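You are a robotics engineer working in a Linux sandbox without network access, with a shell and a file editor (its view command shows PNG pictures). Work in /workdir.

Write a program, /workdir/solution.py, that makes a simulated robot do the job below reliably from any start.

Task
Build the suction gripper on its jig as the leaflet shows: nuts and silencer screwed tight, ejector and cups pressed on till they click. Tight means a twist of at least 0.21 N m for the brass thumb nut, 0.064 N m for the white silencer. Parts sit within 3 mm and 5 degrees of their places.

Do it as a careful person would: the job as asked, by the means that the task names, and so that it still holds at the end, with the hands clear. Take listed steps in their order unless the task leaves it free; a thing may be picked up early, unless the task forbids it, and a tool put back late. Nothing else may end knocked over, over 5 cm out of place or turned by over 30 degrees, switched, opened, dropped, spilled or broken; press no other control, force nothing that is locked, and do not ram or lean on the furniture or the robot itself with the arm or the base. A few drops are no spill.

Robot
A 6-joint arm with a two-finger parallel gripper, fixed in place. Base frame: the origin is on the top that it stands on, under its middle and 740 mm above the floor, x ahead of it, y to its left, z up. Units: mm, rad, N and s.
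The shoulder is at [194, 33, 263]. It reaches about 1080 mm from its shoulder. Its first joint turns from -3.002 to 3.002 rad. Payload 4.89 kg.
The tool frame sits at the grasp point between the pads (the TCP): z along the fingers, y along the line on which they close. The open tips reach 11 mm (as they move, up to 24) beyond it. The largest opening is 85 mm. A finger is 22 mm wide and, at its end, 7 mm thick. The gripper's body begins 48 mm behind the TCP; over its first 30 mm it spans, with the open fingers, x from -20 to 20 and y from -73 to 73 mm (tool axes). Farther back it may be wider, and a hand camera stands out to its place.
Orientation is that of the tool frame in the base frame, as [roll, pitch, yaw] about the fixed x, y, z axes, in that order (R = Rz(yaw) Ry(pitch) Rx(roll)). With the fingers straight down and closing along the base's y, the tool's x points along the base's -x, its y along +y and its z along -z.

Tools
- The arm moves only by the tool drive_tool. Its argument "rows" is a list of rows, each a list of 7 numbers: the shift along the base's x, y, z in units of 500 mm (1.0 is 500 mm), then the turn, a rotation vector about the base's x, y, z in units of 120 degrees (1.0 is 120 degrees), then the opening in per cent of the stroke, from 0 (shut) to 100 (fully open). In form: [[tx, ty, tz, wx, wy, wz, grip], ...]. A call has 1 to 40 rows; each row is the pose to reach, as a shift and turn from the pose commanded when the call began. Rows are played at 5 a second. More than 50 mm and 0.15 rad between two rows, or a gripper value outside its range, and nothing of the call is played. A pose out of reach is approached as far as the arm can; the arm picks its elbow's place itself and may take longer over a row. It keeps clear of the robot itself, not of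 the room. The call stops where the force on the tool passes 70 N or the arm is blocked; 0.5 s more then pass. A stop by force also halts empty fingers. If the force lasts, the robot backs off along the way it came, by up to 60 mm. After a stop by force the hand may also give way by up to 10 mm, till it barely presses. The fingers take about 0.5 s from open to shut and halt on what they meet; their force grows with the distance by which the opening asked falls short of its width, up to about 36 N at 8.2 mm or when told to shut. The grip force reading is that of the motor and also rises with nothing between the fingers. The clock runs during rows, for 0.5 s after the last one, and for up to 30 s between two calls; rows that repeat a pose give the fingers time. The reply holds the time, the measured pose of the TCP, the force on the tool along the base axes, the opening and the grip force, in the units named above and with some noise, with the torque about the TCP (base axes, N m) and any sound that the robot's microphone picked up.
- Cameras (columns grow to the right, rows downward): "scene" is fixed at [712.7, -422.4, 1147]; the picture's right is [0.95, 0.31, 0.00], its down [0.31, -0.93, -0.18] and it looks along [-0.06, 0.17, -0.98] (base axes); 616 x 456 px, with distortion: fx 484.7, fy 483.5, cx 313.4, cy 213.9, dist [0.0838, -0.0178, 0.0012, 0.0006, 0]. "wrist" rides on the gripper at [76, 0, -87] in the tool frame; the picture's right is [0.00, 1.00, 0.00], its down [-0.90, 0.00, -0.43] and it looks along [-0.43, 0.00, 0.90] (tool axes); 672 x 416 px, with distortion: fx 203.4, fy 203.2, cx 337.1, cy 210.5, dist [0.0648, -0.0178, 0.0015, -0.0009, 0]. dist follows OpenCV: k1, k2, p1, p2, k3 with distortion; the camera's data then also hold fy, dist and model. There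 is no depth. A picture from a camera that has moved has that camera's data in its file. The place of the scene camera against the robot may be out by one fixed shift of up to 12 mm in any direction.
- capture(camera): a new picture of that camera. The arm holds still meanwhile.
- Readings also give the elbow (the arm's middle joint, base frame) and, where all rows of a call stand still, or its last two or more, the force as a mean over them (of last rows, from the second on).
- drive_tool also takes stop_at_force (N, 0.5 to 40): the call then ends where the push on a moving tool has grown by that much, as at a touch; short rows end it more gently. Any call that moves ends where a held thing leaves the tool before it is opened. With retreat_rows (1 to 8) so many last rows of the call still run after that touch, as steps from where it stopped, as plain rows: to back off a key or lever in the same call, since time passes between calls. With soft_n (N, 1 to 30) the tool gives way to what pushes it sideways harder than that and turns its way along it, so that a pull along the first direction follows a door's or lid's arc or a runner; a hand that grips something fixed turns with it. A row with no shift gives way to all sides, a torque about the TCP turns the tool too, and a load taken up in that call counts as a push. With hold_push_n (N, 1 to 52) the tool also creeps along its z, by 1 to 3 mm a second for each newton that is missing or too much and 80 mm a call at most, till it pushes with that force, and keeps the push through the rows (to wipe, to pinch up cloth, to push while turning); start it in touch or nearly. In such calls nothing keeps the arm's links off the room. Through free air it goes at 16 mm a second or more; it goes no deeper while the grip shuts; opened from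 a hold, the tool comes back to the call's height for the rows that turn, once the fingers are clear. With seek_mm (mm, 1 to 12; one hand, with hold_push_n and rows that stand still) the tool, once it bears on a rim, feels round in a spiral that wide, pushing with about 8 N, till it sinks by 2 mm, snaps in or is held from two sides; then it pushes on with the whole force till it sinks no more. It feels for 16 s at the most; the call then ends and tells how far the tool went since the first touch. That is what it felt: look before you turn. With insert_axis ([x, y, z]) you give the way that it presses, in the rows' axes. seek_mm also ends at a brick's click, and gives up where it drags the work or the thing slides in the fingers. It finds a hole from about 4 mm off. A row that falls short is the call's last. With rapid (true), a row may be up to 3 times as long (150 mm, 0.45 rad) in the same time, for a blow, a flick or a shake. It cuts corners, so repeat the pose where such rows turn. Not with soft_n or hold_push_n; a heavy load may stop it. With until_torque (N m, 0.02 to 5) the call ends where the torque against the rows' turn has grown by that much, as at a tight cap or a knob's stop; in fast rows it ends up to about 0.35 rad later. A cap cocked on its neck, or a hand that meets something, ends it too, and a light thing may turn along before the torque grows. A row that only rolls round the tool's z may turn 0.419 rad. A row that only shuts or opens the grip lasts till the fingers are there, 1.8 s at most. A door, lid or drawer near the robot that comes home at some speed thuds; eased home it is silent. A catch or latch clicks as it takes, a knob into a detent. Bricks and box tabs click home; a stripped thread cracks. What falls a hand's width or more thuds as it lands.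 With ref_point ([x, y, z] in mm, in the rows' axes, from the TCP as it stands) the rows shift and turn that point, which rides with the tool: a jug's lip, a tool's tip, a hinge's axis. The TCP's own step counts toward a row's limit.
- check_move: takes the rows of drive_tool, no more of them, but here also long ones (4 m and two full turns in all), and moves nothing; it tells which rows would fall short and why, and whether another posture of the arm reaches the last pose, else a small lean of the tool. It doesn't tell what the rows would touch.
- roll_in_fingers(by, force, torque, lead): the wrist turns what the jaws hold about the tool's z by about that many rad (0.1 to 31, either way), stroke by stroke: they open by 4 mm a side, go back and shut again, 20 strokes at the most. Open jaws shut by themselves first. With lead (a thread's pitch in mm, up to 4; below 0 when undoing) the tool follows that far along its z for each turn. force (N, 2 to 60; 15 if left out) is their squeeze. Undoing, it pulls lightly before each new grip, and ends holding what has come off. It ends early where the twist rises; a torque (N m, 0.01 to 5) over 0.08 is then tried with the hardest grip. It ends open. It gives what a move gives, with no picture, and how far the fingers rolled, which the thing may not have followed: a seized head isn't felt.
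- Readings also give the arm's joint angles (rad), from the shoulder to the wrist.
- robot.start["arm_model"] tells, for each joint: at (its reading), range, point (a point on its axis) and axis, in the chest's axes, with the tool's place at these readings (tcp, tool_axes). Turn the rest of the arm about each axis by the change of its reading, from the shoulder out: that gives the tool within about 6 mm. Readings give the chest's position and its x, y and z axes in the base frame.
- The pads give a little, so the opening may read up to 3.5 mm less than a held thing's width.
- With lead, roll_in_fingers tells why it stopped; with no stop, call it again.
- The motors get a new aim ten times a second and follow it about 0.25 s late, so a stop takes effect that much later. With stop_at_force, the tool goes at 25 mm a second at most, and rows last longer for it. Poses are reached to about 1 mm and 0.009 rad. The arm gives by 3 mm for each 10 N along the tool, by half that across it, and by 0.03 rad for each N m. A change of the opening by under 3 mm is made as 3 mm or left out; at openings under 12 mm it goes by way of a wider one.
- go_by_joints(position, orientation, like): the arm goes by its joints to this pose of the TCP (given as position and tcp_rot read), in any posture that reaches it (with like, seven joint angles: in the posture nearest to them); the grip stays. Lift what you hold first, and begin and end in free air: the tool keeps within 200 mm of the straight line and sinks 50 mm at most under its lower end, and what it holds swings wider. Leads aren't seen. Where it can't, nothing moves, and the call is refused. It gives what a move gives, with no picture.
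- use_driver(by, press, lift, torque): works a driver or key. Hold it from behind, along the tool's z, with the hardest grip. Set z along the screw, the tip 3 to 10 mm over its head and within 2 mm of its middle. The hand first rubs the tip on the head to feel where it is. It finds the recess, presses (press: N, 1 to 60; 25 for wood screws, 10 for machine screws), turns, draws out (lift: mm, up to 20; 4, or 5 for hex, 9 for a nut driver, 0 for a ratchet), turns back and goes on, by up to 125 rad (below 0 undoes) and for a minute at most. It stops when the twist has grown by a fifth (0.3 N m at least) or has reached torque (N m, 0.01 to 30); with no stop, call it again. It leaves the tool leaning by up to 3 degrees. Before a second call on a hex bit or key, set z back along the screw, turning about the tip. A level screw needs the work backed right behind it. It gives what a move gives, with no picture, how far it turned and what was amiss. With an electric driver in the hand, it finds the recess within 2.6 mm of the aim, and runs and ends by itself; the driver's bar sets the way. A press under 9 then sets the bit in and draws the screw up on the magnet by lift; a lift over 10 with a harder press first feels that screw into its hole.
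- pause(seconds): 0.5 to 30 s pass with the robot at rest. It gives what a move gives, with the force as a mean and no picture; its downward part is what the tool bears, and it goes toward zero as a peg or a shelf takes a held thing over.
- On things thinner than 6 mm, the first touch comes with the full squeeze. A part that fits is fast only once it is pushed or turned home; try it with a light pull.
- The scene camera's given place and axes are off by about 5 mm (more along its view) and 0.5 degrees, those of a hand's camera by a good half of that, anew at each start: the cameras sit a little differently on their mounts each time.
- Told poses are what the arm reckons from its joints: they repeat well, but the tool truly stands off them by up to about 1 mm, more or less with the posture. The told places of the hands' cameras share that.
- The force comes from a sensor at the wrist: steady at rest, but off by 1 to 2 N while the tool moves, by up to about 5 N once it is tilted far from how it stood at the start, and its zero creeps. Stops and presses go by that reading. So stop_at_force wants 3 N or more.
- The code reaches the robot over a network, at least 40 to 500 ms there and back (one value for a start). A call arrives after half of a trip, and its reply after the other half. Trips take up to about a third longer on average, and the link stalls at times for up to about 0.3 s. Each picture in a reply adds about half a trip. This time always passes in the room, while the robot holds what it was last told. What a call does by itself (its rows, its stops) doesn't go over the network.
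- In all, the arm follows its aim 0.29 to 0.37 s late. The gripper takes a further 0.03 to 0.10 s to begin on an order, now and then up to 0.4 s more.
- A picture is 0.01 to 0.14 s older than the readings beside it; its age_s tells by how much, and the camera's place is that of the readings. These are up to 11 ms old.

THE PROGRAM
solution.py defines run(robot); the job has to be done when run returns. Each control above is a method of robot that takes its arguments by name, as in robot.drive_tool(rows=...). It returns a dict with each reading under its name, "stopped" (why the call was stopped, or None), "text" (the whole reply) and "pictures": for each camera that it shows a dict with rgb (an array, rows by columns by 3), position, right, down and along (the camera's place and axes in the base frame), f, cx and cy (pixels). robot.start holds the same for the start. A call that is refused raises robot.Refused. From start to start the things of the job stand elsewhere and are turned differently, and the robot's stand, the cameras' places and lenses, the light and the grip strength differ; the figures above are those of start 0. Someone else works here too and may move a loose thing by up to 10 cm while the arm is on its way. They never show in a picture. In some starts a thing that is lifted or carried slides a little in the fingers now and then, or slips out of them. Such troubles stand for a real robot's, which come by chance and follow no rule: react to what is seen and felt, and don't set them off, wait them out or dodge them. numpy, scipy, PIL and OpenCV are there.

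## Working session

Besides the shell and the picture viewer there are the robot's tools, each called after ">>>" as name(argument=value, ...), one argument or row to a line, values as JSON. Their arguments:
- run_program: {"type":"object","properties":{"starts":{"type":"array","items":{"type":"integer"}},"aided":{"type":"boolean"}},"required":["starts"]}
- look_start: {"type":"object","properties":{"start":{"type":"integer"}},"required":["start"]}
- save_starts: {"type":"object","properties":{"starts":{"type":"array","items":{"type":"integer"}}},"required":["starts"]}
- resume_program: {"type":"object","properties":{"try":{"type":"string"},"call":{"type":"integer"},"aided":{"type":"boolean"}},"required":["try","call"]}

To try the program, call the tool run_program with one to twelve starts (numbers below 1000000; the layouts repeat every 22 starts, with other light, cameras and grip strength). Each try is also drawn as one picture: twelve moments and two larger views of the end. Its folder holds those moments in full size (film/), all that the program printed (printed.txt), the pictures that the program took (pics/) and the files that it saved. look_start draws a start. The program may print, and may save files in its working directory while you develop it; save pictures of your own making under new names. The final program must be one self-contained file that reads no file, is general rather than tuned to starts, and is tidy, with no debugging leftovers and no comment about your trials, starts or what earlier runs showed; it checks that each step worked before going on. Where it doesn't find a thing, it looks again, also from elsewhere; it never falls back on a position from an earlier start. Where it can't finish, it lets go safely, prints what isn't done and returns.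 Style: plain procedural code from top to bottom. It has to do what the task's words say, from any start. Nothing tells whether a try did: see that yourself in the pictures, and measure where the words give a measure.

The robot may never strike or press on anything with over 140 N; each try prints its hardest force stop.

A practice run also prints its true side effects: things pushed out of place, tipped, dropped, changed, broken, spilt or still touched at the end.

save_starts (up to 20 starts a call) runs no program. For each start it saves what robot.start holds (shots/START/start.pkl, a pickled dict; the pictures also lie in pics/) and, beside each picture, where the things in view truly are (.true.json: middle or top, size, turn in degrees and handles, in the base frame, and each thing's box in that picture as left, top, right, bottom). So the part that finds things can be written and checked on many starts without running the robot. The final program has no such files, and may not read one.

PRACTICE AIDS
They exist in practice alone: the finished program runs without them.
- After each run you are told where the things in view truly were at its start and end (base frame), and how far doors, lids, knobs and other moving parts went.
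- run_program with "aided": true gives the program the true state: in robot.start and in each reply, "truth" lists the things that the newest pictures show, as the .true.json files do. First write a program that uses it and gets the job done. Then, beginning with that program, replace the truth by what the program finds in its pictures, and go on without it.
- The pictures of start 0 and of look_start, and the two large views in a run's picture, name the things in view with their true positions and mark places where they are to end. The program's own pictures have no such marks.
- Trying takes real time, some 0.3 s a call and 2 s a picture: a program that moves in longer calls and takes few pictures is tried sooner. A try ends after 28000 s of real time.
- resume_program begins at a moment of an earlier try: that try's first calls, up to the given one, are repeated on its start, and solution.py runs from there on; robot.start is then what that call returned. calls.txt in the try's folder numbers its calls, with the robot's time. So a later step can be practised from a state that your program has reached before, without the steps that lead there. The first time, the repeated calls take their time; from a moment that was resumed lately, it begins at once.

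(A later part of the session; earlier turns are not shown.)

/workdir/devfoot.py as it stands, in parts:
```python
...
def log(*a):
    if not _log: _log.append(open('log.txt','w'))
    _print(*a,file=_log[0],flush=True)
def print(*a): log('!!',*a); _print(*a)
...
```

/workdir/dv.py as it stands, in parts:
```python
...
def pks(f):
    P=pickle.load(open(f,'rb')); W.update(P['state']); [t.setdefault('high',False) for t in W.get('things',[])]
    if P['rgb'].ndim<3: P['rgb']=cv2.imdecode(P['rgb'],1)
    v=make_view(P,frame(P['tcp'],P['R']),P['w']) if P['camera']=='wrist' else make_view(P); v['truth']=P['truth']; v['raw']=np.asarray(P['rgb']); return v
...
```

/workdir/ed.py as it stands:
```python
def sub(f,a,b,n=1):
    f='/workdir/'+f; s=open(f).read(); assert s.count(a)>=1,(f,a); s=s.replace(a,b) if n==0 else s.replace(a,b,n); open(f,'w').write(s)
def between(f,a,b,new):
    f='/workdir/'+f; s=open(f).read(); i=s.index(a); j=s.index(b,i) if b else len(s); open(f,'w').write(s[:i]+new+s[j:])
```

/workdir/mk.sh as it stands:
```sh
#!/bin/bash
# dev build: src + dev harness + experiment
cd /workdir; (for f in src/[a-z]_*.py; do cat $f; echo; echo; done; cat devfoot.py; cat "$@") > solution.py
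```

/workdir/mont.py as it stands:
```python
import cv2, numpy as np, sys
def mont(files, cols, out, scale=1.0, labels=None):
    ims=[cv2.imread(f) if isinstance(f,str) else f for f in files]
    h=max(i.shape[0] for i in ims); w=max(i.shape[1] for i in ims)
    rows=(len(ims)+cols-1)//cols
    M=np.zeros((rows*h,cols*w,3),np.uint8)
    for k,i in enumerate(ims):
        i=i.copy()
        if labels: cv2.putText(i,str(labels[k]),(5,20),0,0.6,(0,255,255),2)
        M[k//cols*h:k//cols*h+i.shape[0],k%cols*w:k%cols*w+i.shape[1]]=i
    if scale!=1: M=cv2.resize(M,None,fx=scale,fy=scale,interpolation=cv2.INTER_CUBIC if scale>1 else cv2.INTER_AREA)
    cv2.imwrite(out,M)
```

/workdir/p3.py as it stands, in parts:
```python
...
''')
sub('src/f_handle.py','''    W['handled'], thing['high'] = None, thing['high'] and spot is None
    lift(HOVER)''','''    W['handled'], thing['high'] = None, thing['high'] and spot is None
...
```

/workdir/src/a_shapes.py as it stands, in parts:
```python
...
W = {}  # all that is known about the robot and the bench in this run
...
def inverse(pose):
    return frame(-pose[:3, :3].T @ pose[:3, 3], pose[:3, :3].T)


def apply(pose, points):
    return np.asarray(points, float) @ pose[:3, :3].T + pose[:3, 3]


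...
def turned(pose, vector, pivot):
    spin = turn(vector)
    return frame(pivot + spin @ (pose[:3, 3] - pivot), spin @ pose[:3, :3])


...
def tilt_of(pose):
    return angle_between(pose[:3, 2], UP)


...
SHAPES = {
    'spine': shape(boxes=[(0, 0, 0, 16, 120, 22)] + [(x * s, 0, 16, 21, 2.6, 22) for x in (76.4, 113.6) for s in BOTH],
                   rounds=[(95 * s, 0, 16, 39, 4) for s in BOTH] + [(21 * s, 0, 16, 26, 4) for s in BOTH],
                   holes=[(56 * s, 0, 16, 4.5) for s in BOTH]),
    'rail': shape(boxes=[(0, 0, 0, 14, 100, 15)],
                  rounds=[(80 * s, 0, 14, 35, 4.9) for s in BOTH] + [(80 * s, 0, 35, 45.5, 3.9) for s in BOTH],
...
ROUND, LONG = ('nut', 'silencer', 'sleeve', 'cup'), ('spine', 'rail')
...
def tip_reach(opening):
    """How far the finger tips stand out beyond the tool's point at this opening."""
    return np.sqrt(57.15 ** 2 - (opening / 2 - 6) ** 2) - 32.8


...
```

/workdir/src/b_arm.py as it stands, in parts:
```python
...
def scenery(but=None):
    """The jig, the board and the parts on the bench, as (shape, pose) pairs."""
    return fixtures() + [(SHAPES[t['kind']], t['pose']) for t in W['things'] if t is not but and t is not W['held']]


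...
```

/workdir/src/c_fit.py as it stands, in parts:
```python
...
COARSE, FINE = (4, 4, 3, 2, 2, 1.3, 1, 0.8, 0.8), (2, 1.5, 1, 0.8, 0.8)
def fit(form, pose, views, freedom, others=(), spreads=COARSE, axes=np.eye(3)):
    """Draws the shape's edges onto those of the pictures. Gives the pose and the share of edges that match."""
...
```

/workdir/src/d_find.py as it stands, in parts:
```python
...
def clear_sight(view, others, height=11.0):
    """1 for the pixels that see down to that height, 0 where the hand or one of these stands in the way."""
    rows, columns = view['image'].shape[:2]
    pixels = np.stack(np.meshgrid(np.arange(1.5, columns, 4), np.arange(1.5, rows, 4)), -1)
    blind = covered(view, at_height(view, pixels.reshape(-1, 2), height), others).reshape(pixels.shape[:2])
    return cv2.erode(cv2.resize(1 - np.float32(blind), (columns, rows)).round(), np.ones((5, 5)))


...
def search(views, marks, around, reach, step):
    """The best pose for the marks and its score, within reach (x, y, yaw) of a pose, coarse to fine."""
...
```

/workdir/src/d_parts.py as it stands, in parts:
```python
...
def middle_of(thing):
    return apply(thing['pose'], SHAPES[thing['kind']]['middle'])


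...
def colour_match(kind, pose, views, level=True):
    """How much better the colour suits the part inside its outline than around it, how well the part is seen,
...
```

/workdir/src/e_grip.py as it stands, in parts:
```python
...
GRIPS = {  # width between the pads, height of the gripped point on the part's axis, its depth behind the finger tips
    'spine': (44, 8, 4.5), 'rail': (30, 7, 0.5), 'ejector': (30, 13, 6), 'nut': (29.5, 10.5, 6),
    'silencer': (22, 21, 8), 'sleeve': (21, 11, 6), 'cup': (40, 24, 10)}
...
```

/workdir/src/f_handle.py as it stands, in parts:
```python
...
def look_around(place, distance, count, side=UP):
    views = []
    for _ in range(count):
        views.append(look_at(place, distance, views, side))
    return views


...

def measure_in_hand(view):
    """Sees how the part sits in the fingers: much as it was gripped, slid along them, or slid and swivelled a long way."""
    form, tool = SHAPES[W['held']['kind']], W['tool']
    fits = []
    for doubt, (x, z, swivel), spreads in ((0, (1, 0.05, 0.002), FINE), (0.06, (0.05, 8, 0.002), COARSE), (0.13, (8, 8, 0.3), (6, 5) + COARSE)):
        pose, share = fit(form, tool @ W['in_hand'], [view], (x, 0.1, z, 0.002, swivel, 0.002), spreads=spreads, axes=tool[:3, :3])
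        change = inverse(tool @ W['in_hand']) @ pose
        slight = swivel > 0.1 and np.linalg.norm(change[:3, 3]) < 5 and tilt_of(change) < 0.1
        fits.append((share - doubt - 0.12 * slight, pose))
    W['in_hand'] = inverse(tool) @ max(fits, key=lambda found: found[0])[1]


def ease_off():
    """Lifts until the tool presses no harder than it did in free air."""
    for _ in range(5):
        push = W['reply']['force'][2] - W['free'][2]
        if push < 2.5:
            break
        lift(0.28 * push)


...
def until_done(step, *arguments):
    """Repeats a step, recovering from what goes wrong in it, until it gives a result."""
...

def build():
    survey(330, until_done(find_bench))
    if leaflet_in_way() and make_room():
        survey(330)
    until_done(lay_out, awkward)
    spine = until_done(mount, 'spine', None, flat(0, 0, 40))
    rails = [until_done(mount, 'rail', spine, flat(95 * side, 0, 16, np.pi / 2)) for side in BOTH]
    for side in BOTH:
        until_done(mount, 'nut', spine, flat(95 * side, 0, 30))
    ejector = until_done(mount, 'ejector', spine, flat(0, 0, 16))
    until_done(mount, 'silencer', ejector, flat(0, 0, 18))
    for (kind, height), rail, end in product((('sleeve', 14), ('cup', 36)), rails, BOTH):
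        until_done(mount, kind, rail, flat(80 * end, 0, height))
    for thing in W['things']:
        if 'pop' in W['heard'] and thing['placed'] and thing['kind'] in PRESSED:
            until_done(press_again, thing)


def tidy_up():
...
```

```bash
cd /workdir && cat dv.py | head -60; cat ed.py; cat sm.sh; cat mall.sh; sed -n 1,30p t20.py; grep -n "#23[0-9] \|#24[0-9] \|in_hand\|!!" runs/035_start115/log.txt | sed -n 1,40p | cut -c1-200
```

```text
import pickle, json, glob, sys, time
from mont import mont
for _f in sorted(glob.glob('/workdir/src/[a-y]_*.py')): exec(compile(open(_f).read(),_f,'exec'),globals())
W['eye']=np.eye(4)
np.set_printoptions(suppress=True,precision=2,linewidth=170)
def pk(f):
    P=pickle.load(open(f,'rb')); return make_view(P,frame(P['tcp'],P['R']),P['w'])
def overlay(view,items,others=(),zoom=3,box=None,pad=15):
    E=[seen_edges(f,p,view,others)[1] for f,p in items]; A=np.concatenate(E+[np.zeros((0,2))])
    if box is None:
        if len(A)==0: return np.zeros((50,50,3),np.uint8)
        box=np.r_[np.maximum(A.min(0)-pad,0),A.max(0)+pad].astype(int)
    im=view['image'][box[1]:box[3],box[0]:box[2],::-1].clip(0,255).astype(np.uint8)
    if zoom>20: zoom=zoom/max(im.shape[:2])
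    im=cv2.resize(im,None,fx=zoom,fy=zoom,interpolation=cv2.INTER_CUBIC)
    for k,e in enumerate(E):
      for u in e: cv2.circle(im,tuple(np.round(((u-box[:2]+.5)*zoom-.5)*8).astype(int)),6,[(0,255,0),(255,0,255),(0,255,255)][k%3],-1,cv2.LINE_AA,3)
    return im
def pp(T): return f"{T[:3,3].round(2)} yaw {np.degrees(yaw_of(T)):.2f} ax {T[:3,2].round(3)}"
def pks(f):
    P=pickle.load(open(f,'rb')); W.update(P['state']); [t.setdefault('high',False) for t in W.get('things',[])]
    if P['rgb'].ndim<3: P['rgb']=cv2.imdecode(P['rgb'],1)
    v=make_view(P,frame(P['tcp'],P['R']),P['w']) if P['camera']=='wrist' else make_view(P); v['truth']=P['truth']; v['raw']=np.asarray(P['rgb']); return v
def crop(v,point,half=45,zoom=4):
    u=np.round(project(v,np.array(point,float))).astype(int); im=cv2.copyMakeBorder(v['raw'][...,::-1].copy(),200,200,200,200,0)
    return cv2.resize(im[u[1]+200-half:u[1]+200+half,u[0]+200-half:u[0]+200+half],None,fx=zoom,fy=zoom,interpolation=cv2.INTER_CUBIC)
import kin
def true_things(s):
    out=[]
    for t in kin.truth(s%22):
        k=t['name'].split()[-1]; c=np.array(t['centre'],float); yaw=np.radians(t['yaw'])
        if k not in SHAPES: continue
        if t['tilt']<5: pose=flat(c[0],c[1],t['foot_top_z'][0],yaw+(np.pi/2 if k=='rail' else 0))
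        else: pose=frame(c,turn(swing(UP,heading(yaw+np.pi))*t['tilt']/90))@frame(-SHAPES[k]['middle'])
        out.append({'kind':k,'pose':pose,'tilt':t['tilt'],'c':c})
    return out
def true_leaflet(s):
    L=[t for t in kin.truth(s%22) if t['name']=='leaflet']
    return flat(*L[0]['centre'][:2],0,np.radians(L[0]['yaw']))@flat(0,-96) if L else None
def sub(f,a,b,n=1):
    f='/workdir/'+f; s=open(f).read(); assert s.count(a)>=1,(f,a); s=s.replace(a,b) if n==0 else s.replace(a,b,n); open(f,'w').write(s)
def between(f,a,b,new):
    f='/workdir/'+f; s=open(f).read(); i=s.index(a); j=s.index(b,i) if b else len(s); open(f,'w').write(s[:i]+new+s[j:])
#!/bin/bash
# short summary of a run's log
grep -v "^      #" runs/$1/log.txt | grep -v "^  colour\|^  picked\|^  feel" | sed 's/ tool \[.*ax/ tool ax/; s/  */ /g' | cut -c1-${2:-170}
#!/bin/bash
# mock on all layouts
(OMP_NUM_THREADS=1 python3 mock.py 0 2 4 6 8 10 12 14 16 18 20 > mock_a.txt 2>&1 &) ; OMP_NUM_THREADS=1 python3 mock.py 1 3 5 7 9 11 13 15 17 19 21 > mock_b.txt 2>&1
while pgrep -f "mock.py 0 2" >/dev/null; do sleep 2; done
cat mock_a.txt mock_b.txt | sort -n | cut -c1-${1:-600}
from dv import *
def tell(truth,t):
    m=middle_of(t); c=[x for x in truth or [] if x['name'].endswith(t['kind']) and np.linalg.norm(x['centre']-m)<30]
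    d=f"{t['kind']}{m.round().astype(int)} T{np.degrees(tilt_of(t['pose'])):.0f} {t['score']:.2f}={t['colour']:.2f}*{t['share']:.2f}"
    if not c: return 'FALSE '+d
    x=min(c,key=lambda x:np.linalg.norm(x['centre']-m)); return d+f" err{(m-x['centre']).round(1)} T{x['tilt']}"
def rescan(run,ns,place,reach=70):
    V=[pks(f'runs/{run}/v{n:04d}.pkl') for n in ns]; old=list(W['things']); t0=time.time(); scan(V,flat(*place),(reach,reach))
    print('%.1fs'%(time.time()-t0),' | '.join(tell(V[-1]['truth'],t) for t in W['things'] if not any(t is x for x in old))); return V
66:  picked w19.5 in_hand [-0.3  0.  29.5] y179.7 ax[ 0. -0. -1.]
71:  in_hand moved [-0.   0.   0.9] [ 0. -0.  0.] err[ 1.5  0.1 -0.4] T0
94:  picked w26.4 in_hand [-9.9 -0.  35.9] y41.9 ax[ 0.39  0.   -0.92]
99:  in_hand moved [-0.6 -0.   0. ] [-0.  0. -0.] err[-0.5  0.4  0.2] T0
123:  picked w22.1 in_hand [-17.7  -0.   32.3] y-76.9 ax[ 0.82  0.   -0.57]
129:  in_hand moved [-0.7  0.   0. ] [0. 0. 0.] err[0.5 0.1 1.2] T1
160:  picked w44.0 in_hand [ 0.1 -0.  24.5] y180.0 ax[-0.  0. -1.]
161:      #230 drive 3  t302.9 p[233.9, -223.6, 75.2] F[2.3, -0.3, -8.3] w44.0/37.6
162:      #232 drive 21  t308.0 p[473.2, -151.5, 96.9] F[-0.4, -0.4, -4.4] w44.0/36.7
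163:      #233 drive 9  t310.6 p[551.5, -59.8, 104.1] F[-0.2, -0.4, -4.3] w44.0/37.5
164:      #234 drive 1  t311.5 p[551.5, -59.9, 104.1] F[-0.2, -0.7, -4.4] w44.0/37.5
165:      #235 capture
166:  in_hand moved [ 0.1 -0.1 -0. ] [-0.  -0.  -0.1] err[-3.7  0.   0.1] T13
168:      #236 drive 1 [6] t313.7 p[551.4, -54.6, 86.7] F[0.1, -0.1, -4.5] w44.0/37.2 stopped in row 1: FORCE
169:!! Trying again: the spine meets something above its place.
170:      #237 drive 5  t315.4 p[550.9, -54.5, 136.3] F[0.1, -0.4, -5.3] w44.0/37.3
171:      #240 drive 9  t318.6 p[372.7, -242.0, 74.7] F[0.1, -0.2, -4.9] w44.0/37.8
172:      #241 drive 1  t319.5 p[372.8, -242.0, 74.7] F[0.2, -0.1, -4.8] w44.0/37.2
173:      #242 capture
174:  in_hand moved [ 2.3  0.2 -1. ] [-0.   9.1 -0.1] err[-1.6  0.8  1.4] T11
175:      #243 drive 2  t320.9 p[371.6, -241.0, 53.9] F[0.7, -0.8, -4.2] w44.0/37.5
176:      #244 drive 1  t321.9 p[371.5, -241.3, 53.4] F[0.5, -0.7, -4.3] w44.0/36.9
177:      #245 drive 5 [5] t323.6 p[371.6, -241.4, 31.5] F[0.5, -0.4, -3.9] w44.0/37.1
178:      #246 drive 10 [3.5] t325.9 p[371.3, -241.2, 24.4] F[-3.7, 4.6, 12.1] w44.0/37.4 stopped in row 8: FORCE
179:      #247 drive 1  t326.8 p[371.3, -241.1, 29.2] F[0.7, -0.7, -5.2] w44.0/37.3
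181:      #248 drive 3  t328.3 p[371.4, -241.1, 29.2] F[0.6, -0.6, -0.4] w54.4/0.2
182:      #249 drive 4  t329.8 p[371.4, -241.0, 79.5] F[0.5, -0.9, -0.6] w54.4/0.0
207:  picked w44.0 in_hand [-0.1 -0.  25.2] y0.0 ax[ 0.  0. -1.]
212:  in_hand moved [-0.2 -0.1  0. ] [-0.  -0.2 -0.2] err[ 0.2 -0.4  0.6] T1
241:  picked w30.1 in_hand [-0.3  0.  30.2] y-180.0 ax[ 0. -0. -1.]
246:  in_hand moved [ 0.  -0.4  0. ] [ 0.1  0.  -0.5] err[ 0.9 -0.1 -0.2] T0
279:  picked w30.1 in_hand [43.7  0.  48.8] y0.0 ax[ 0.38 -0.   -0.92]
284:  in_hand moved [ 0.5 -0.1 -0. ] [ 0.2 -0.1 -0.3] err[ 0.5 -0.4 -0.2] T0
310:  picked w30.1 in_hand [-0.2  0.  30.3] y0.0 ax[ 0. -0. -1.]
315:  in_hand moved [-0.   0.2 -1.4] [-0.  -0.1 -0.2] err[ 0.2  0.  -0.3] T0
351:  picked w28.0 in_hand [-0.2 -0.  28.1] y55.1 ax[ 0.  0. -1.]
356:  in_hand moved [-0.4  0.1 -0. ] [ 0.  0. -0.] err[ 0.5 -0.1  0. ] T0
391:  picked w30.1 in_hand [-0.4  0.  28.2] y-165.3 ax[ 0.01 -0.   -1.  ]
396:  in_hand moved [-0.3  0.   0. ] [0. 0. 0.] err[1.6 0.1 0.1] T1
431:  picked w68.0 in_hand [-8.9  0.  22. ] y90.0 ax[ 0.71 -0.   -0.7 ]
```

```bash
cd /workdir && cp -r src src_old6 && cat > t50.py <<'EOF'
from dv import *
import re
def new_measure(view):
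    form, tool = SHAPES[W['held']['kind']], W['tool']
    gripped, fits = tool @ W['in_hand'], []
    tries = [(0, 0, (1, 0.05, 0.002), FINE), (0.06, 0, (0.05, 8, 0.002), COARSE), (0.13, 0, (8, 8, 0.3), (6, 5) + COARSE)]
    tries += [(0.13, angle, (8, 8, 0.3), (6, 5) + COARSE) for angle in (-0.36, -0.18, 0.18, 0.36) if W['held']['kind'] not in ROUND]
    for doubt, angle, (x, z, swivel), spreads in tries:
        start = turned(gripped, angle * tool[:3, 1], apply(tool, (0,0,tip_reach(W['opening'])-5)))
        pose, share = fit(form, start, [view], (x, 0.1, z, 0.002, swivel, 0.002), spreads=spreads, axes=tool[:3, :3])
        change = inverse(gripped) @ pose
        slight = swivel > 0.1 and np.linalg.norm(change[:3, 3]) < 5 and tilt_of(change) < 0.1
        fits.append((share - doubt - 0.12 * slight, pose))
    return fits
for run in sorted(glob.glob('runs/03[345]_*')):
    L=open(run+'/log.txt').read().split('\n')
    for i,l in enumerate(L):
        if l.startswith('  in_hand moved') and 'capture' in L[i-1]:
            n=int(re.search(r'#(\d+)',L[i-1])[1]); v=pks(f'{run}/v{n:04d}.pkl'); W['tool']=v['tool']; k=W['held']['kind']
            if k in ROUND or not v['truth']: continue
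            W['opening']=W['held'] and GRIPS[k][0]
            fits=new_measure(v); m=apply(W['tool']@W['in_hand'],SHAPES[k]['middle'])
            c=[t for t in v['truth'] if t['name'].endswith(k) and np.linalg.norm(t['centre']-m)<40]
            if not c: continue
            t=c[0]; old=max(fits[:3],key=lambda f:f[0]); new=max(fits,key=lambda f:f[0])
            e=lambda f:f"{f[0]:.2f} {(apply(f[1],SHAPES[k]['middle'])-t['centre']).round(1)} T{np.degrees(tilt_of(f[1])):.0f}"
            if new is not old or abs(np.degrees(tilt_of(old[1]))-t['tilt'])>3: print(run,n,k,'true T',t['tilt'],'old',e(old),'new',e(new))
EOF
timeout 550 python3 t50.py
```

```text
runs/034_start100 402 spine true T 4 old 0.36 [-1.  -1.  -0.9] T0 new 0.36 [-1.  -1.  -0.9] T0
runs/034_start105 1268 ejector true T 6 old 0.30 [-0.8 -0.2  2.3] T2 new 0.65 [-2.  -0.2 -0.6] T6
runs/034_start93 220 spine true T 11 old 0.21 [ 2.6 -1.   0.4] T0 new 0.42 [ 0.1 -0.3 -0.7] T11
runs/034_start93 622 ejector true T 0 old 0.64 [-0.4  0.4 -0.3] T0 new 0.65 [-3.1  0.7  1.1] T16
runs/035_start114 797 rail true T 7 old 0.42 [ 0.  -1.1 -0.4] T0 new 0.42 [ 0.  -1.1 -0.4] T0
runs/035_start115 235 spine true T 13 old 0.16 [-3.7  0.   0.1] T0 new 0.38 [-0.   0.1  0.3] T13
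runs/035_start115 242 spine true T 11 old 0.21 [-1.6  0.8  1.4] T10 new 0.42 [0.1 0.  0.5] T10
```

```bash
cd /workdir && cat > e_tmp.py <<'EOF'
from ed import *
between('src/f_handle.py','def measure_in_hand(view):','def ease_off():','''def measure_in_hand(view):
    """Sees how the part sits in the fingers: much as it was gripped, slid along them, or slid and swivelled a long way."""
    kind, tool, gripped, fits = W['held']['kind'], W['tool'], W['tool'] @ W['in_hand'], []
    cases = [(0, 0, (1, 0.05, 0.002), FINE), (0.06, 0, (0.05, 8, 0.002), COARSE)]
    cases += [(0.2 if angle else 0.13, angle, (8, 8, 0.3), (6, 5) + COARSE) for angle in ([0] if kind in ROUND else 0.18 * np.arange(-2, 3))]
    for penalty, angle, (x, z, swivel), spreads in cases:
        start = turned(gripped, angle * tool[:3, 1], apply(tool, (0, 0, tip_reach(W['width']) - 5)))
        pose, share = fit(SHAPES[kind], start, [view], (x, 0.1, z, 0.002, swivel, 0.002), spreads=spreads, axes=tool[:3, :3])
        change = inverse(gripped) @ pose
        slight = swivel > 0.1 and np.linalg.norm(change[:3, 3]) < 5 and tilt_of(change) < 0.1
        fits.append((share - penalty - 0.12 * slight, pose))
    W['in_hand'] = inverse(tool) @ max(fits, key=lambda found: found[0])[1]


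''')
sub('src/f_handle.py','''def build():
''','''def look_over():
    """Looks at the finished gripper and strikes out the outer parts that are plainly not in their places."""
    views = look_around(apply(W['jig'], (0, 0, 80)), 300, 2)
    for thing in W['things']:
        if thing['placed'] and thing['kind'] not in LONG:
            for view in views:
                view['sight'] = clear_sight(view, scenery(thing), middle_of(thing)[2])
            colour, seen, _ = colour_match(thing['kind'], thing['pose'], views)
            thing['placed'] = seen < 0.3 or colour > 0.05


def build():
''')
sub('src/f_handle.py','''            until_done(press_again, thing)
''','''            until_done(press_again, thing)
    look_over()
''')
EOF
python3 e_tmp.py && cat >> devfoot.py <<'EOF'

_cm=colour_match; _lo=look_over
def look_over():
    def cm(kind,pose,views,*a):
        r=_cm(kind,pose,views,*a); log(f'  over {kind} {r[0]:.2f} seen {r[1]:.2f}'); return r
    globals()['colour_match']=cm
    try: _lo()
    finally: globals()['colour_match']=_cm
EOF
./mk.sh /dev/null && python3 -c "import solution" && sed -n 1,40p mock.py | cut -c1-160
```

```text
from dv import *
import dv, os
G=dv.__dict__
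JIGS={0:(600,-110),1:(500,-360),2:(650,-10),3:(500,-260),4:(550,-310),5:(550,-60),6:(537.4,99,45),7:(600,-160),8:(500,-260),9:(500,-360),10:(600,-60),11:(500,-3
rng=np.random.default_rng(int(os.environ.get("SEED",0)))
class R:
    Refused=ZeroDivisionError
    def __init__(s,n):
        s.start=pickle.load(open(f'/workdir/shots/{n}/start.pkl','rb')); s.T=frame(s.start['position'],Rotation.from_euler('xyz',s.start['tcp_rot']).as_matrix()
        s.m=inverse(s.T)@make_view(s.start['pictures']['wrist'])['told']
        j=JIGS[n]; s.jig=flat(j[0],j[1],0,np.radians(j[2]) if len(j)>2 else 0); s.board=s.jig@flat(305,-40.5); s.leaf=true_leaflet(n)
        if s.leaf is None: s.leaf=s.jig@flat(20,200)
        W.clear(); W.update(jig=s.jig,board=s.board); s.things=true_things(n); s.held=None; s.w=85.; s.calls=0; s.pics=0; s.rows=0; s.ev=[]; s.F=0; s.hit=set();
        if os.environ.get('FLIP'):
            for kind in os.environ['FLIP'].split(','):
                t=[t for t in s.things if t['kind']==kind][0]; t['pose']=resting(kind,middle_of(t),t['pose'][:3,:3]@turn((np.pi/(2 if kind in('rail','spine') el
    def reply(s,stopped=None,**k):
        s.calls+=1
        return dict(position=s.T[:3,3].round(1).tolist(),tcp_rot=Rotation.from_matrix(s.T[:3,:3]).as_euler('xyz').round(3).tolist(),text='',stopped=stopped,grip
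    def stop_height(s,p,force):
        k=s.held['kind']; sp=s.jig@flat(0,0,40)
        goals={'spine':[(0,0,0)],'rail':[(95*a,0,16) for a in BOTH],'nut':[(95*a,0,30) for a in BOTH],'ejector':[(0,0,16)],'silencer':[(0,0,34)],'sleeve':[(95*a
        for g in apply(sp,goals):
            d=np.linalg.norm(g[:2]-p[:2,3])
            if d<6 and p[2,3]>g[2]-3 and tilt_of(p)<.1: return g[2]+(FITS[k][0] if d>0.8 and p[2,3]>g[2]+FITS[k][0]-1.6 or d>2 else 0 if force>20 else FITS[k][0
        return resting(k,apply(p,SHAPES[k]['middle']),p[:3,:3])[2,3]
    def drive_tool(s,rows,stop_at_force=None,**kw):
        assert 1<=len(rows)<=40; base=s.aim; prev=base; stopped=None; k={}
        for r in rows:
            s.rows+=1
            T=frame(base[:3,3]+500*np.array(r[:3]),turn(np.radians(120)*np.array(r[3:6]))@base[:3,:3]); d=inverse(prev)@T
            assert np.linalg.norm(d[:3,3])<=50 and np.linalg.norm(turn_of(d[:3,:3]))<=.15,(d,len(rows)); prev=T
            q=joints_for(T)
            if q is None or (q<(-2.96,-.6,.035,-1.15,0,-3.05)).any() or (q>(2.96,1.95,2.86,4.76,2.96,3.05)).any(): s.hit.add('range')
            else:
                _,c,rad=arm_at(q)
                if gap(c,[(LEAFLET,s.leaf@LEAFLET_LEAN)],rad)<0: s.hit.add('arm-leaflet')
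            if s.held:
                p=T@s.ih; h=s.stop_height(p,stop_at_force or 0) if T[2,3]<s.T[2,3]-.01 else -99
                if p[2,3]<h:
```

>>> run_program(
  starts=[122,123,124,125,126,127,128,129,130,131],
  aided=false,
)

```text
start 122: the program ran to its end; ended at 1521 s after 1066 calls; force stops 0; side effects: none; picture: runs/036_start122/film.png
truly, at the start (base frame, mm): gripper spine middle [208.0, -485.0, 20.0], turned -10.0 degrees; black cup rail middle [271.0, -317.0, 23.0], turned 0.0 degrees; yellow buffer sleeve middle [877.0, -344.0, 19.0], turned -43.0 degrees; yellow buffer sleeve middle [639.0, -515.0, 11.0], turned -54.0 degrees; black cup rail middle [201.0, -241.0, 23.0], turned 0.0 degrees; yellow buffer sleeve middle [843.0, -173.0, 11.0], turned 47.0 degrees; yellow buffer sleeve middle [493.0, -459.0, 11.0], turned 175.0 degrees; brass thumb nut middle [404.0, -251.0, 18.0], turned -123.0 degrees; blue suction cup middle [644.0, -407.0, 25.0], turned 93.0 degrees; blue suction cup middle [858.0, -415.0, 25.0], turned -110.0 degrees; brass thumb nut middle [390.0, -465.0, 8.0], turned -55.0 degrees; blue suction cup middle [581.0, -453.0, 17.0], turned -98.0 degrees; blue suction cup middle [649.0, -210.0, 17.0], turned -85.0 degrees; red vacuum ejector middle [38.0, -238.0, 13.0], turned -38.0 degrees; white silencer middle [501.0, -518.0, 11.0], turned -32.0 degrees
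truly, at the end (base frame, mm): gripper spine middle [450.0, -310.0, 60.0], turned 0.0 degrees; black cup rail middle [355.0, -309.0, 79.0], turned 179.0 degrees; yellow buffer sleeve middle [877.0, -344.0, 19.0], turned -43.0 degrees; yellow buffer sleeve middle [639.0, -515.0, 11.0], turned -54.0 degrees; black cup rail middle [545.0, -310.0, 79.0], turned 0.0 degrees; yellow buffer sleeve middle [843.0, -173.0, 11.0], turned 47.0 degrees; yellow buffer sleeve middle [493.0, -459.0, 11.0], turned 175.0 degrees; brass thumb nut middle [545.0, -310.0, 78.0], turned -162.0 degrees; blue suction cup middle [644.0, -407.0, 25.0], turned 93.0 degrees; blue suction cup middle [858.0, -415.0, 25.0], turned -110.0 degrees; brass thumb nut middle [355.0, -310.0, 78.0], turned -80.0 degrees; blue suction cup middle [581.0, -453.0, 17.0], turned -98.0 degrees; blue suction cup middle [649.0, -210.0, 17.0], turned -85.0 degrees; red vacuum ejector middle [38.0, -238.0, 13.0], turned -38.0 degrees; white silencer middle [450.0, -490.0, 17.0], turned -3.0 degrees; leaflet middle [463.0, -40.0, 133.0], turned -7.0 degrees
Trying again: there is no room to move the ejector.
Trying again: there is no room to move the ejector.
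Trying again: there is no room to move the ejector.
Trying again: there is no room to move the ejector.
Trying again: there is no room to move the ejector.
Trying again: there is no room to move the ejector.
Trying again: there is no room to move the ejector.
Trying again: there is no room to move the ejector.
Trying again: there is no room to move the ejector.
Trying again: there is no room to move the ejector.
Trying again: there is no room to move the ejector.
Trying again: there is no room to move the ejector.
Giving up: there is no room to move the ejector.
Not fitted: 1 x ejector, 1 x silencer, 4 x sleeve, 4 x cup.

start 123: the program ran to its end; ended at 1640 s after 1006 calls; force stops 0; side effects: none; picture: runs/036_start123/film.png
truly, at the start (base frame, mm): gripper spine middle [381.0, -267.0, 20.0], turned -17.0 degrees; black cup rail middle [456.0, -51.0, 23.0], turned -2.0 degrees; yellow buffer sleeve middle [614.0, -319.0, 11.0], turned -19.0 degrees; yellow buffer sleeve middle [723.0, -70.0, 21.0], turned -116.0 degrees; black cup rail middle [366.0, -70.0, 23.0], turned 171.0 degrees; yellow buffer sleeve middle [928.0, -304.0, 11.0], turned -177.0 degrees; yellow buffer sleeve middle [723.0, -154.0, 21.0], turned 28.0 degrees; brass thumb nut middle [869.0, -306.0, 8.0], turned 84.0 degrees; blue suction cup middle [826.0, -105.0, 25.0], turned 128.0 degrees; blue suction cup middle [703.0, -295.0, 17.0], turned 136.0 degrees; brass thumb nut middle [1077.0, -216.0, 16.0], turned -98.0 degrees; blue suction cup middle [934.0, -4.0, 17.0], turned -31.0 degrees; blue suction cup middle [818.0, 39.0, 17.0], turned 41.0 degrees; red vacuum ejector middle [277.0, -115.0, 13.0], turned -14.0 degrees; white silencer middle [1101.0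, -132.0, 12.0], turned 80.0 degrees; leaflet middle [666.0, 221.0, 133.0], turned -2.0 degrees
truly, at the end (base frame, mm): gripper spine middle [650.0, -110.0, 60.0], turned 0.0 degrees; black cup rail middle [555.0, -110.0, 79.0], turned 0.0 degrees; yellow buffer sleeve middle [744.0, -30.0, 81.0], turned 9.0 degrees; black cup rail middle [745.0, -110.0, 79.0], turned -180.0 degrees; yellow buffer sleeve middle [555.0, -30.0, 81.0], turned 175.0 degrees; yellow buffer sleeve middle [745.0, -189.0, 81.0], turned 46.0 degrees; brass thumb nut middle [745.0, -109.0, 78.0], turned 70.0 degrees; blue suction cup middle [555.0, -30.0, 109.0], turned 129.0 degrees; blue suction cup middle [745.0, -190.0, 109.0], turned 151.0 degrees; brass thumb nut middle [555.0, -111.0, 78.0], turned -71.0 degrees; blue suction cup middle [744.0, -30.0, 109.0], turned -29.0 degrees; blue suction cup middle [555.0, -190.0, 109.0], turned 8.0 degrees; red vacuum ejector middle [650.0, -110.0, 69.0], turned 1.0 degrees; white silencer middle [650.0, -110.0, 91.0], turned -73.0 degrees; leaflet middle [666.0, 221.0, 133.0], turned -2.0 degrees
Trying again: the silencer has left the fingers.
Trying again: the sleeve does not go in.
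The gripper is built.

start 124: the simulator could not run this start; take another

start 125: the program ran to its end; ended at 1440 s after 884 calls; force stops 0; side effects: none; picture: runs/036_start125/film.png
truly, at the start (base frame, mm): gripper spine middle [334.0, 150.0, 20.0], turned 34.0 degrees; black cup rail middle [139.0, 339.0, 23.0], turned 49.0 degrees; yellow buffer sleeve middle [311.0, 425.0, 21.0], turned -73.0 degrees; yellow buffer sleeve middle [679.0, 473.0, 11.0], turned 56.0 degrees; black cup rail middle [125.0, 241.0, 23.0], turned 42.0 degrees; yellow buffer sleeve middle [547.0, 638.0, 19.0], turned -10.0 degrees; yellow buffer sleeve middle [552.0, 775.0, 11.0], turned -87.0 degrees; brass thumb nut middle [453.0, 689.0, 8.0], turned 14.0 degrees; blue suction cup middle [834.0, 632.0, 17.0], turned -121.0 degrees; blue suction cup middle [404.0, 518.0, 27.0], turned -99.0 degrees; brass thumb nut middle [530.0, 587.0, 16.0], turned 81.0 degrees; blue suction cup middle [750.0, 544.0, 17.0], turned 75.0 degrees; blue suction cup middle [330.0, 603.0, 17.0], turned 142.0 degrees; red vacuum ejector middle [40.0, 177.0, 13.0], turned 41.0 degrees; white silencer middle [598.0, 592.0, 19.0], turned 35.0 degrees; leaflet middle [185.0, 714.0, 133.0], turned 43.0 degrees
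truly, at the end (base frame, mm): gripper spine middle [361.0, 417.0, 60.0], turned 45.0 degrees; black cup rail middle [428.0, 484.0, 79.0], turned 45.0 degrees; yellow buffer sleeve middle [484.0, 427.0, 81.0], turned 56.0 degrees; black cup rail middle [295.0, 349.0, 79.0], turned 45.0 degrees; yellow buffer sleeve middle [238.0, 406.0, 81.0], turned -12.0 degrees; yellow buffer sleeve middle [372.0, 541.0, 81.0], turned -87.0 degrees; brass thumb nut middle [428.0, 485.0, 78.0], turned -31.0 degrees; blue suction cup middle [351.0, 293.0, 109.0], turned -117.0 degrees; blue suction cup middle [238.0, 406.0, 109.0], turned -100.0 degrees; brass thumb nut middle [294.0, 350.0, 78.0], turned 45.0 degrees; blue suction cup middle [372.0, 541.0, 109.0], turned 89.0 degrees; blue suction cup middle [484.0, 427.0, 109.0], turned 124.0 degrees; red vacuum ejector middle [361.0, 417.0, 69.0], turned 46.0 degrees; white silencer middle [361.0, 417.0, 91.0], turned -107.0 degrees
The gripper is built.

start 126: the program ran to its end; ended at 2919 s after 1988 calls; force stops 0; side effects: none; picture: runs/036_start126/film.png
truly, at the start (base frame, mm): gripper spine middle [204.0, -496.0, 20.0], turned 5.0 degrees; black cup rail middle [253.0, -301.0, 23.0], turned -175.0 degrees; yellow buffer sleeve middle [306.0, -342.0, 10.0], turned -100.0 degrees; yellow buffer sleeve middle [480.0, -273.0, 21.0], turned 159.0 degrees; black cup rail middle [179.0, -237.0, 23.0], turned 5.0 degrees; yellow buffer sleeve middle [568.0, -487.0, 11.0], turned -86.0 degrees; yellow buffer sleeve middle [944.0, -266.0, 11.0], turned -50.0 degrees; brass thumb nut middle [701.0, -174.0, 8.0], turned -86.0 degrees; blue suction cup middle [454.0, -386.0, 27.0], turned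 -76.0 degrees; blue suction cup middle [452.0, -179.0, 17.0], turned 113.0 degrees; brass thumb nut middle [773.0, -331.0, 16.0], turned 80.0 degrees; blue suction cup middle [618.0, -172.0, 17.0], turned 92.0 degrees; blue suction cup middle [1002.0, -377.0, 17.0], turned 106.0 degrees; red vacuum ejector middle [96.0, -280.0, 13.0], turned 4.0 degrees; white silencer middle [772.0, -255.0, 19.0], turned -133.0 degrees; parts board middle [755.0, -350.0, 10.0], turned 0.0 degrees
truly, at the end (base frame, mm): gripper spine middle [450.0, -310.0, 60.0], turned 0.0 degrees; black cup rail middle [355.0, -309.0, 79.0], turned 179.0 degrees; black cup rail middle [545.0, -310.0, 79.0], turned 0.0 degrees; yellow buffer sleeve middle [568.0, -487.0, 11.0], turned -86.0 degrees; yellow buffer sleeve middle [944.0, -266.0, 11.0], turned -50.0 degrees; brass thumb nut middle [545.0, -311.0, 78.0], turned -128.0 degrees; blue suction cup middle [450.0, -489.0, 17.0], turned -76.0 degrees; blue suction cup middle [452.0, -179.0, 17.0], turned 113.0 degrees; brass thumb nut middle [355.0, -309.0, 78.0], turned 16.0 degrees; blue suction cup middle [618.0, -172.0, 17.0], turned 92.0 degrees; blue suction cup middle [959.0, -191.0, 17.0], turned 105.0 degrees; red vacuum ejector middle [271.0, -491.0, 13.0], turned -31.0 degrees; leaflet middle [461.0, -29.0, 133.0], turned 5.0 degrees; parts board middle [755.0, -350.0, 10.0], turned 0.0 degrees
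Trying again: the silencer is not where it was.
Trying again: the ejector has left the fingers.
Trying again: the ejector has left the fingers.
Trying again: the ejector does not go in.
Trying again: the ejector does not go in.
Trying again: the ejector does not go in.
Trying again: the ejector does not go in.
Trying again: the ejector does not go in.
Trying again: the ejector does not go in.
Trying again: the ejector does not go in.
Trying again: the ejector does not go in.
Trying again: the ejector does not go in.
Trying again: the ejector does not go in.
Giving up: the ejector does not go in.
Not fitted: 1 x ejector, 1 x silencer, 4 x sleeve, 4 x cup.

start 127: the program ran to its end; ended at 1389 s after 835 calls; force stops 0; side effects: none; picture: runs/036_start127/film.png
truly, at the start (base frame, mm): gripper spine middle [305.0, -301.0, 20.0], turned -8.0 degrees; black cup rail middle [361.0, -100.0, 23.0], turned 6.0 degrees; yellow buffer sleeve middle [741.0, -359.0, 11.0], turned -132.0 degrees; yellow buffer sleeve middle [875.0, -357.0, 11.0], turned -160.0 degrees; black cup rail middle [276.0, -138.0, 23.0], turned -2.0 degrees; yellow buffer sleeve middle [725.0, -99.0, 19.0], turned 29.0 degrees; yellow buffer sleeve middle [867.0, -245.0, 19.0], turned 74.0 degrees; brass thumb nut middle [1023.0, -124.0, 8.0], turned 39.0 degrees; blue suction cup middle [480.0, -311.0, 17.0], turned 109.0 degrees; blue suction cup middle [648.0, -279.0, 17.0], turned -15.0 degrees; brass thumb nut middle [857.0, -180.0, 16.0], turned 17.0 degrees; blue suction cup middle [764.0, -40.0, 17.0], turned -114.0 degrees; blue suction cup middle [833.0, -60.0, 17.0], turned -12.0 degrees; red vacuum ejector middle [181.0, -65.0, 13.0], turned 6.0 degrees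; white silencer middle [653.0, -349.0, 11.0], turned 92.0 degrees; leaflet middle [656.0, 136.0, 133.0], turned 8.0 degrees
truly, at the end (base frame, mm): gripper spine middle [550.0, -160.0, 60.0], turned 0.0 degrees; black cup rail middle [644.0, -161.0, 79.0], turned 0.0 degrees; yellow buffer sleeve middle [644.0, -241.0, 81.0], turned -131.0 degrees; yellow buffer sleeve middle [645.0, -81.0, 81.0], turned -145.0 degrees; black cup rail middle [455.0, -159.0, 79.0], turned -1.0 degrees; yellow buffer sleeve middle [455.0, -79.0, 81.0], turned 13.0 degrees; yellow buffer sleeve middle [454.0, -239.0, 81.0], turned 58.0 degrees; brass thumb nut middle [645.0, -161.0, 78.0], turned -7.0 degrees; blue suction cup middle [645.0, -81.0, 109.0], turned 137.0 degrees; blue suction cup middle [644.0, -241.0, 109.0], turned -15.0 degrees; brass thumb nut middle [455.0, -160.0, 78.0], turned -35.0 degrees; blue suction cup middle [456.0, -79.0, 109.0], turned -128.0 degrees; blue suction cup middle [454.0, -239.0, 109.0], turned -43.0 degrees; red vacuum ejector middle [550.0, -160.0, 69.0], turned 180.0 degrees; white silencer middle [550.0, -160.0, 91.0], turned 136.0 degrees; leaflet middle [656.0, 136.0, 133.0], turned 8.0 degrees
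The gripper is built.

start 128: the program ran to its end; ended at 878 s after 716 calls; force stops 0; side effects: none; picture: runs/036_start128/film.png
truly, at the start (base frame, mm): gripper spine middle [253.0, -233.0, 20.0], turned 9.0 degrees; black cup rail middle [375.0, -53.0, 23.0], turned -6.0 degrees; yellow buffer sleeve middle [899.0, -272.0, 11.0], turned 132.0 degrees; yellow buffer sleeve middle [688.0, -7.0, 11.0], turned 21.0 degrees; black cup rail middle [579.0, -237.0, 23.0], turned 92.0 degrees; yellow buffer sleeve middle [961.0, -268.0, 11.0], turned -98.0 degrees; yellow buffer sleeve middle [772.0, -265.0, 11.0], turned -2.0 degrees; brass thumb nut middle [812.0, 107.0, 8.0], turned -154.0 degrees; blue suction cup middle [900.0, -108.0, 25.0], turned 34.0 degrees; blue suction cup middle [749.0, 82.0, 17.0], turned 167.0 degrees; brass thumb nut middle [720.0, -269.0, 8.0], turned -155.0 degrees; blue suction cup middle [695.0, -153.0, 17.0], turned 45.0 degrees; blue suction cup middle [858.0, -275.0, 17.0], turned -167.0 degrees; red vacuum ejector middle [307.0, -116.0, 13.0], turned -91.0 degrees; white silencer middle [979.0, -190.0, 19.0], turned -15.0 degrees
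truly, at the end (base frame, mm): gripper spine middle [550.0, -60.0, 60.0], turned 0.0 degrees; black cup rail middle [922.0, 34.0, 23.0], turned 95.0 degrees; yellow buffer sleeve middle [899.0, -272.0, 11.0], turned 132.0 degrees; yellow buffer sleeve middle [760.0, 150.0, 11.0], turned 21.0 degrees; black cup rail middle [455.0, -61.0, 79.0], turned -180.0 degrees; yellow buffer sleeve middle [941.0, -240.0, 11.0], turned -98.0 degrees; yellow buffer sleeve middle [772.0, -265.0, 11.0], turned -2.0 degrees; brass thumb nut middle [850.0, 120.0, 8.0], turned -154.0 degrees; blue suction cup middle [900.0, -108.0, 25.0], turned 34.0 degrees; blue suction cup middle [749.0, 82.0, 17.0], turned 167.0 degrees; brass thumb nut middle [720.0, -269.0, 8.0], turned -155.0 degrees; blue suction cup middle [430.0, -241.0, 17.0], turned -56.0 degrees; blue suction cup middle [819.0, -270.0, 17.0], turned 178.0 degrees; red vacuum ejector middle [307.0, -116.0, 13.0], turned -91.0 degrees; white silencer middle [370.0, 28.0, 17.0], turned -99.0 degrees; parts board middle [855.0, -100.0, 10.0], turned 0.0 degrees
Trying again: the rail has left the fingers.
Trying again: there is no room to move the rail.
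Trying again: there is no room to move the rail.
Trying again: there is no room to move the rail.
Trying again: there is no room to move the rail.
Trying again: there is no room to move the rail.
Trying again: there is no room to move the rail.
Trying again: there is no room to move the rail.
Trying again: there is no room to move the rail.
Trying again: there is no room to move the rail.
Trying again: there is no room to move the rail.
Trying again: there is no room to move the rail.
Trying again: there is no room to move the rail.
Giving up: there is no room to move the rail.
Not fitted: 1 x rail, 2 x nut, 1 x ejector, 1 x silencer, 4 x sleeve, 4 x cup.

start 129: the program ran to its end; ended at 1953 s after 1045 calls; force stops 0; side effects: none; picture: runs/036_start129/film.png
truly, at the start (base frame, mm): gripper spine middle [502.0, -158.0, 20.0], turned 59.0 degrees; black cup rail middle [432.0, 97.0, 23.0], turned -135.0 degrees; yellow buffer sleeve middle [794.0, 126.0, 11.0], turned -126.0 degrees; yellow buffer sleeve middle [669.0, 51.0, 10.0], turned -137.0 degrees; black cup rail middle [417.0, 6.0, 23.0], turned 57.0 degrees; yellow buffer sleeve middle [856.0, 139.0, 11.0], turned -28.0 degrees; yellow buffer sleeve middle [764.0, 187.0, 21.0], turned 95.0 degrees; brass thumb nut middle [688.0, 187.0, 18.0], turned 3.0 degrees; blue suction cup middle [969.0, 540.0, 17.0], turned 83.0 degrees; blue suction cup middle [566.0, 194.0, 27.0], turned -57.0 degrees; brass thumb nut middle [760.0, 552.0, 8.0], turned 119.0 degrees; blue suction cup middle [938.0, 358.0, 25.0], turned 30.0 degrees; blue suction cup middle [915.0, 219.0, 17.0], turned -157.0 degrees; red vacuum ejector middle [324.0, -104.0, 13.0], turned 52.0 degrees;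 white silencer middle [762.0, 44.0, 11.0], turned -101.0 degrees; leaflet middle [313.0, 330.0, 133.0], turned 39.0 degrees
truly, at the end (base frame, mm): gripper spine middle [608.0, 170.0, 60.0], turned 45.0 degrees; black cup rail middle [542.0, 102.0, 79.0], turned -134.0 degrees; yellow buffer sleeve middle [485.0, 158.0, 81.0], turned -126.0 degrees; yellow buffer sleeve middle [599.0, 46.0, 81.0], turned -129.0 degrees; black cup rail middle [675.0, 238.0, 79.0], turned 45.0 degrees; yellow buffer sleeve middle [731.0, 181.0, 81.0], turned -29.0 degrees; yellow buffer sleeve middle [618.0, 294.0, 81.0], turned 109.0 degrees; brass thumb nut middle [541.0, 103.0, 78.0], turned -56.0 degrees; blue suction cup middle [599.0, 46.0, 109.0], turned 55.0 degrees; blue suction cup middle [731.0, 181.0, 109.0], turned -41.0 degrees; brass thumb nut middle [675.0, 238.0, 78.0], turned 73.0 degrees; blue suction cup middle [485.0, 158.0, 109.0], turned 2.0 degrees; blue suction cup middle [618.0, 294.0, 109.0], turned -141.0 degrees; red vacuum ejector middle [608.0, 170.0, 69.0], turned -134.0 degrees; white silencer middle [608.0, 170.0, 91.0], turned -52.0 degrees; leaflet middle [312.0, 332.0, 133.0], turned 39.0 degrees
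The gripper is built.

start 130: the program ran to its end; ended at 1646 s after 976 calls; force stops 0; side effects: none; picture: runs/036_start130/film.png
truly, at the start (base frame, mm): gripper spine middle [412.0, -296.0, 20.0], turned 51.0 degrees; black cup rail middle [368.0, -44.0, 23.0], turned -133.0 degrees; yellow buffer sleeve middle [641.0, 369.0, 11.0], turned -36.0 degrees; yellow buffer sleeve middle [985.0, 336.0, 11.0], turned -142.0 degrees; black cup rail middle [291.0, -152.0, 23.0], turned 24.0 degrees; yellow buffer sleeve middle [756.0, 133.0, 19.0], turned 113.0 degrees; yellow buffer sleeve middle [791.0, 319.0, 19.0], turned 139.0 degrees; brass thumb nut middle [577.0, -146.0, 8.0], turned -78.0 degrees; blue suction cup middle [782.0, 1.0, 17.0], turned -62.0 degrees; blue suction cup middle [616.0, -53.0, 17.0], turned -62.0 degrees; brass thumb nut middle [899.0, 130.0, 8.0], turned 150.0 degrees; blue suction cup middle [529.0, 96.0, 27.0], turned -97.0 degrees; blue suction cup middle [711.0, 216.0, 25.0], turned -105.0 degrees; red vacuum ejector middle [490.0, -310.0, 13.0], turned 47.0 degrees; white silencer middle [848.0, 32.0, 11.0], turned -80.0 degrees; leaflet middle [352.0, 299.0, 133.0], turned 47.0 degrees
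truly, at the end (base frame, mm): gripper spine middle [537.0, 28.0, 60.0], turned 45.0 degrees; black cup rail middle [469.0, -38.0, 79.0], turned -136.0 degrees; yellow buffer sleeve middle [660.0, 38.0, 81.0], turned -66.0 degrees; yellow buffer sleeve middle [414.0, 19.0, 81.0], turned 174.0 degrees; black cup rail middle [605.0, 95.0, 79.0], turned 44.0 degrees; yellow buffer sleeve middle [526.0, -95.0, 81.0], turned 84.0 degrees; yellow buffer sleeve middle [549.0, 153.0, 81.0], turned 126.0 degrees; brass thumb nut middle [605.0, 95.0, 78.0], turned -81.0 degrees; blue suction cup middle [413.0, 19.0, 109.0], turned -80.0 degrees; blue suction cup middle [661.0, 38.0, 109.0], turned -47.0 degrees; brass thumb nut middle [470.0, -38.0, 78.0], turned 85.0 degrees; blue suction cup middle [525.0, -95.0, 109.0], turned -113.0 degrees; blue suction cup middle [549.0, 153.0, 109.0], turned -107.0 degrees; red vacuum ejector middle [537.0, 28.0, 69.0], turned 45.0 degrees; white silencer middle [537.0, 28.0, 91.0], turned 56.0 degrees; leaflet middle [351.0, 300.0, 133.0], turned 47.0 degrees
The gripper is built.

start 131: the program ran to its end; ended at 1506 s after 846 calls; force stops 0; side effects: none; picture: runs/036_start131/film.png
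truly, at the start (base frame, mm): gripper spine middle [396.0, -129.0, 20.0], turned 161.0 degrees; black cup rail middle [418.0, 117.0, 23.0], turned -9.0 degrees; yellow buffer sleeve middle [614.0, -134.0, 11.0], turned -13.0 degrees; yellow buffer sleeve middle [1076.0, 147.0, 11.0], turned -8.0 degrees; black cup rail middle [319.0, 185.0, 23.0], turned -22.0 degrees; yellow buffer sleeve middle [786.0, -154.0, 11.0], turned 27.0 degrees; yellow buffer sleeve middle [838.0, -14.0, 19.0], turned -16.0 degrees; brass thumb nut middle [820.0, 159.0, 8.0], turned 143.0 degrees; blue suction cup middle [538.0, -1.0, 27.0], turned -126.0 degrees; blue suction cup middle [615.0, 86.0, 27.0], turned -86.0 degrees; brass thumb nut middle [718.0, -158.0, 8.0], turned 136.0 degrees; blue suction cup middle [1014.0, -106.0, 25.0], turned -108.0 degrees; blue suction cup middle [951.0, 18.0, 25.0], turned -132.0 degrees; red vacuum ejector middle [186.0, 106.0, 13.0], turned 29.0 degrees; white silencer middle [760.0, -30.0, 11.0], turned -170.0 degrees
truly, at the end (base frame, mm): gripper spine middle [600.0, 40.0, 60.0], turned 180.0 degrees; black cup rail middle [695.0, 40.0, 79.0], turned 0.0 degrees; yellow buffer sleeve middle [694.0, 120.0, 81.0], turned 17.0 degrees; yellow buffer sleeve middle [695.0, -40.0, 81.0], turned 6.0 degrees; black cup rail middle [505.0, 40.0, 79.0], turned 0.0 degrees; yellow buffer sleeve middle [505.0, -39.0, 81.0], turned 28.0 degrees; yellow buffer sleeve middle [505.0, 121.0, 81.0], turned -1.0 degrees; brass thumb nut middle [695.0, 40.0, 78.0], turned 92.0 degrees; blue suction cup middle [695.0, 120.0, 109.0], turned -109.0 degrees; blue suction cup middle [504.0, -40.0, 109.0], turned -104.0 degrees; brass thumb nut middle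 [505.0, 40.0, 78.0], turned 121.0 degrees; blue suction cup middle [694.0, -40.0, 109.0], turned -109.0 degrees; blue suction cup middle [505.0, 120.0, 109.0], turned -133.0 degrees; red vacuum ejector middle [600.0, 40.0, 69.0], turned 0.0 degrees; white silencer middle [600.0, 40.0, 91.0], turned -48.0 degrees; leaflet middle [692.0, 315.0, 133.0], turned -7.0 degrees
The gripper is built.
```

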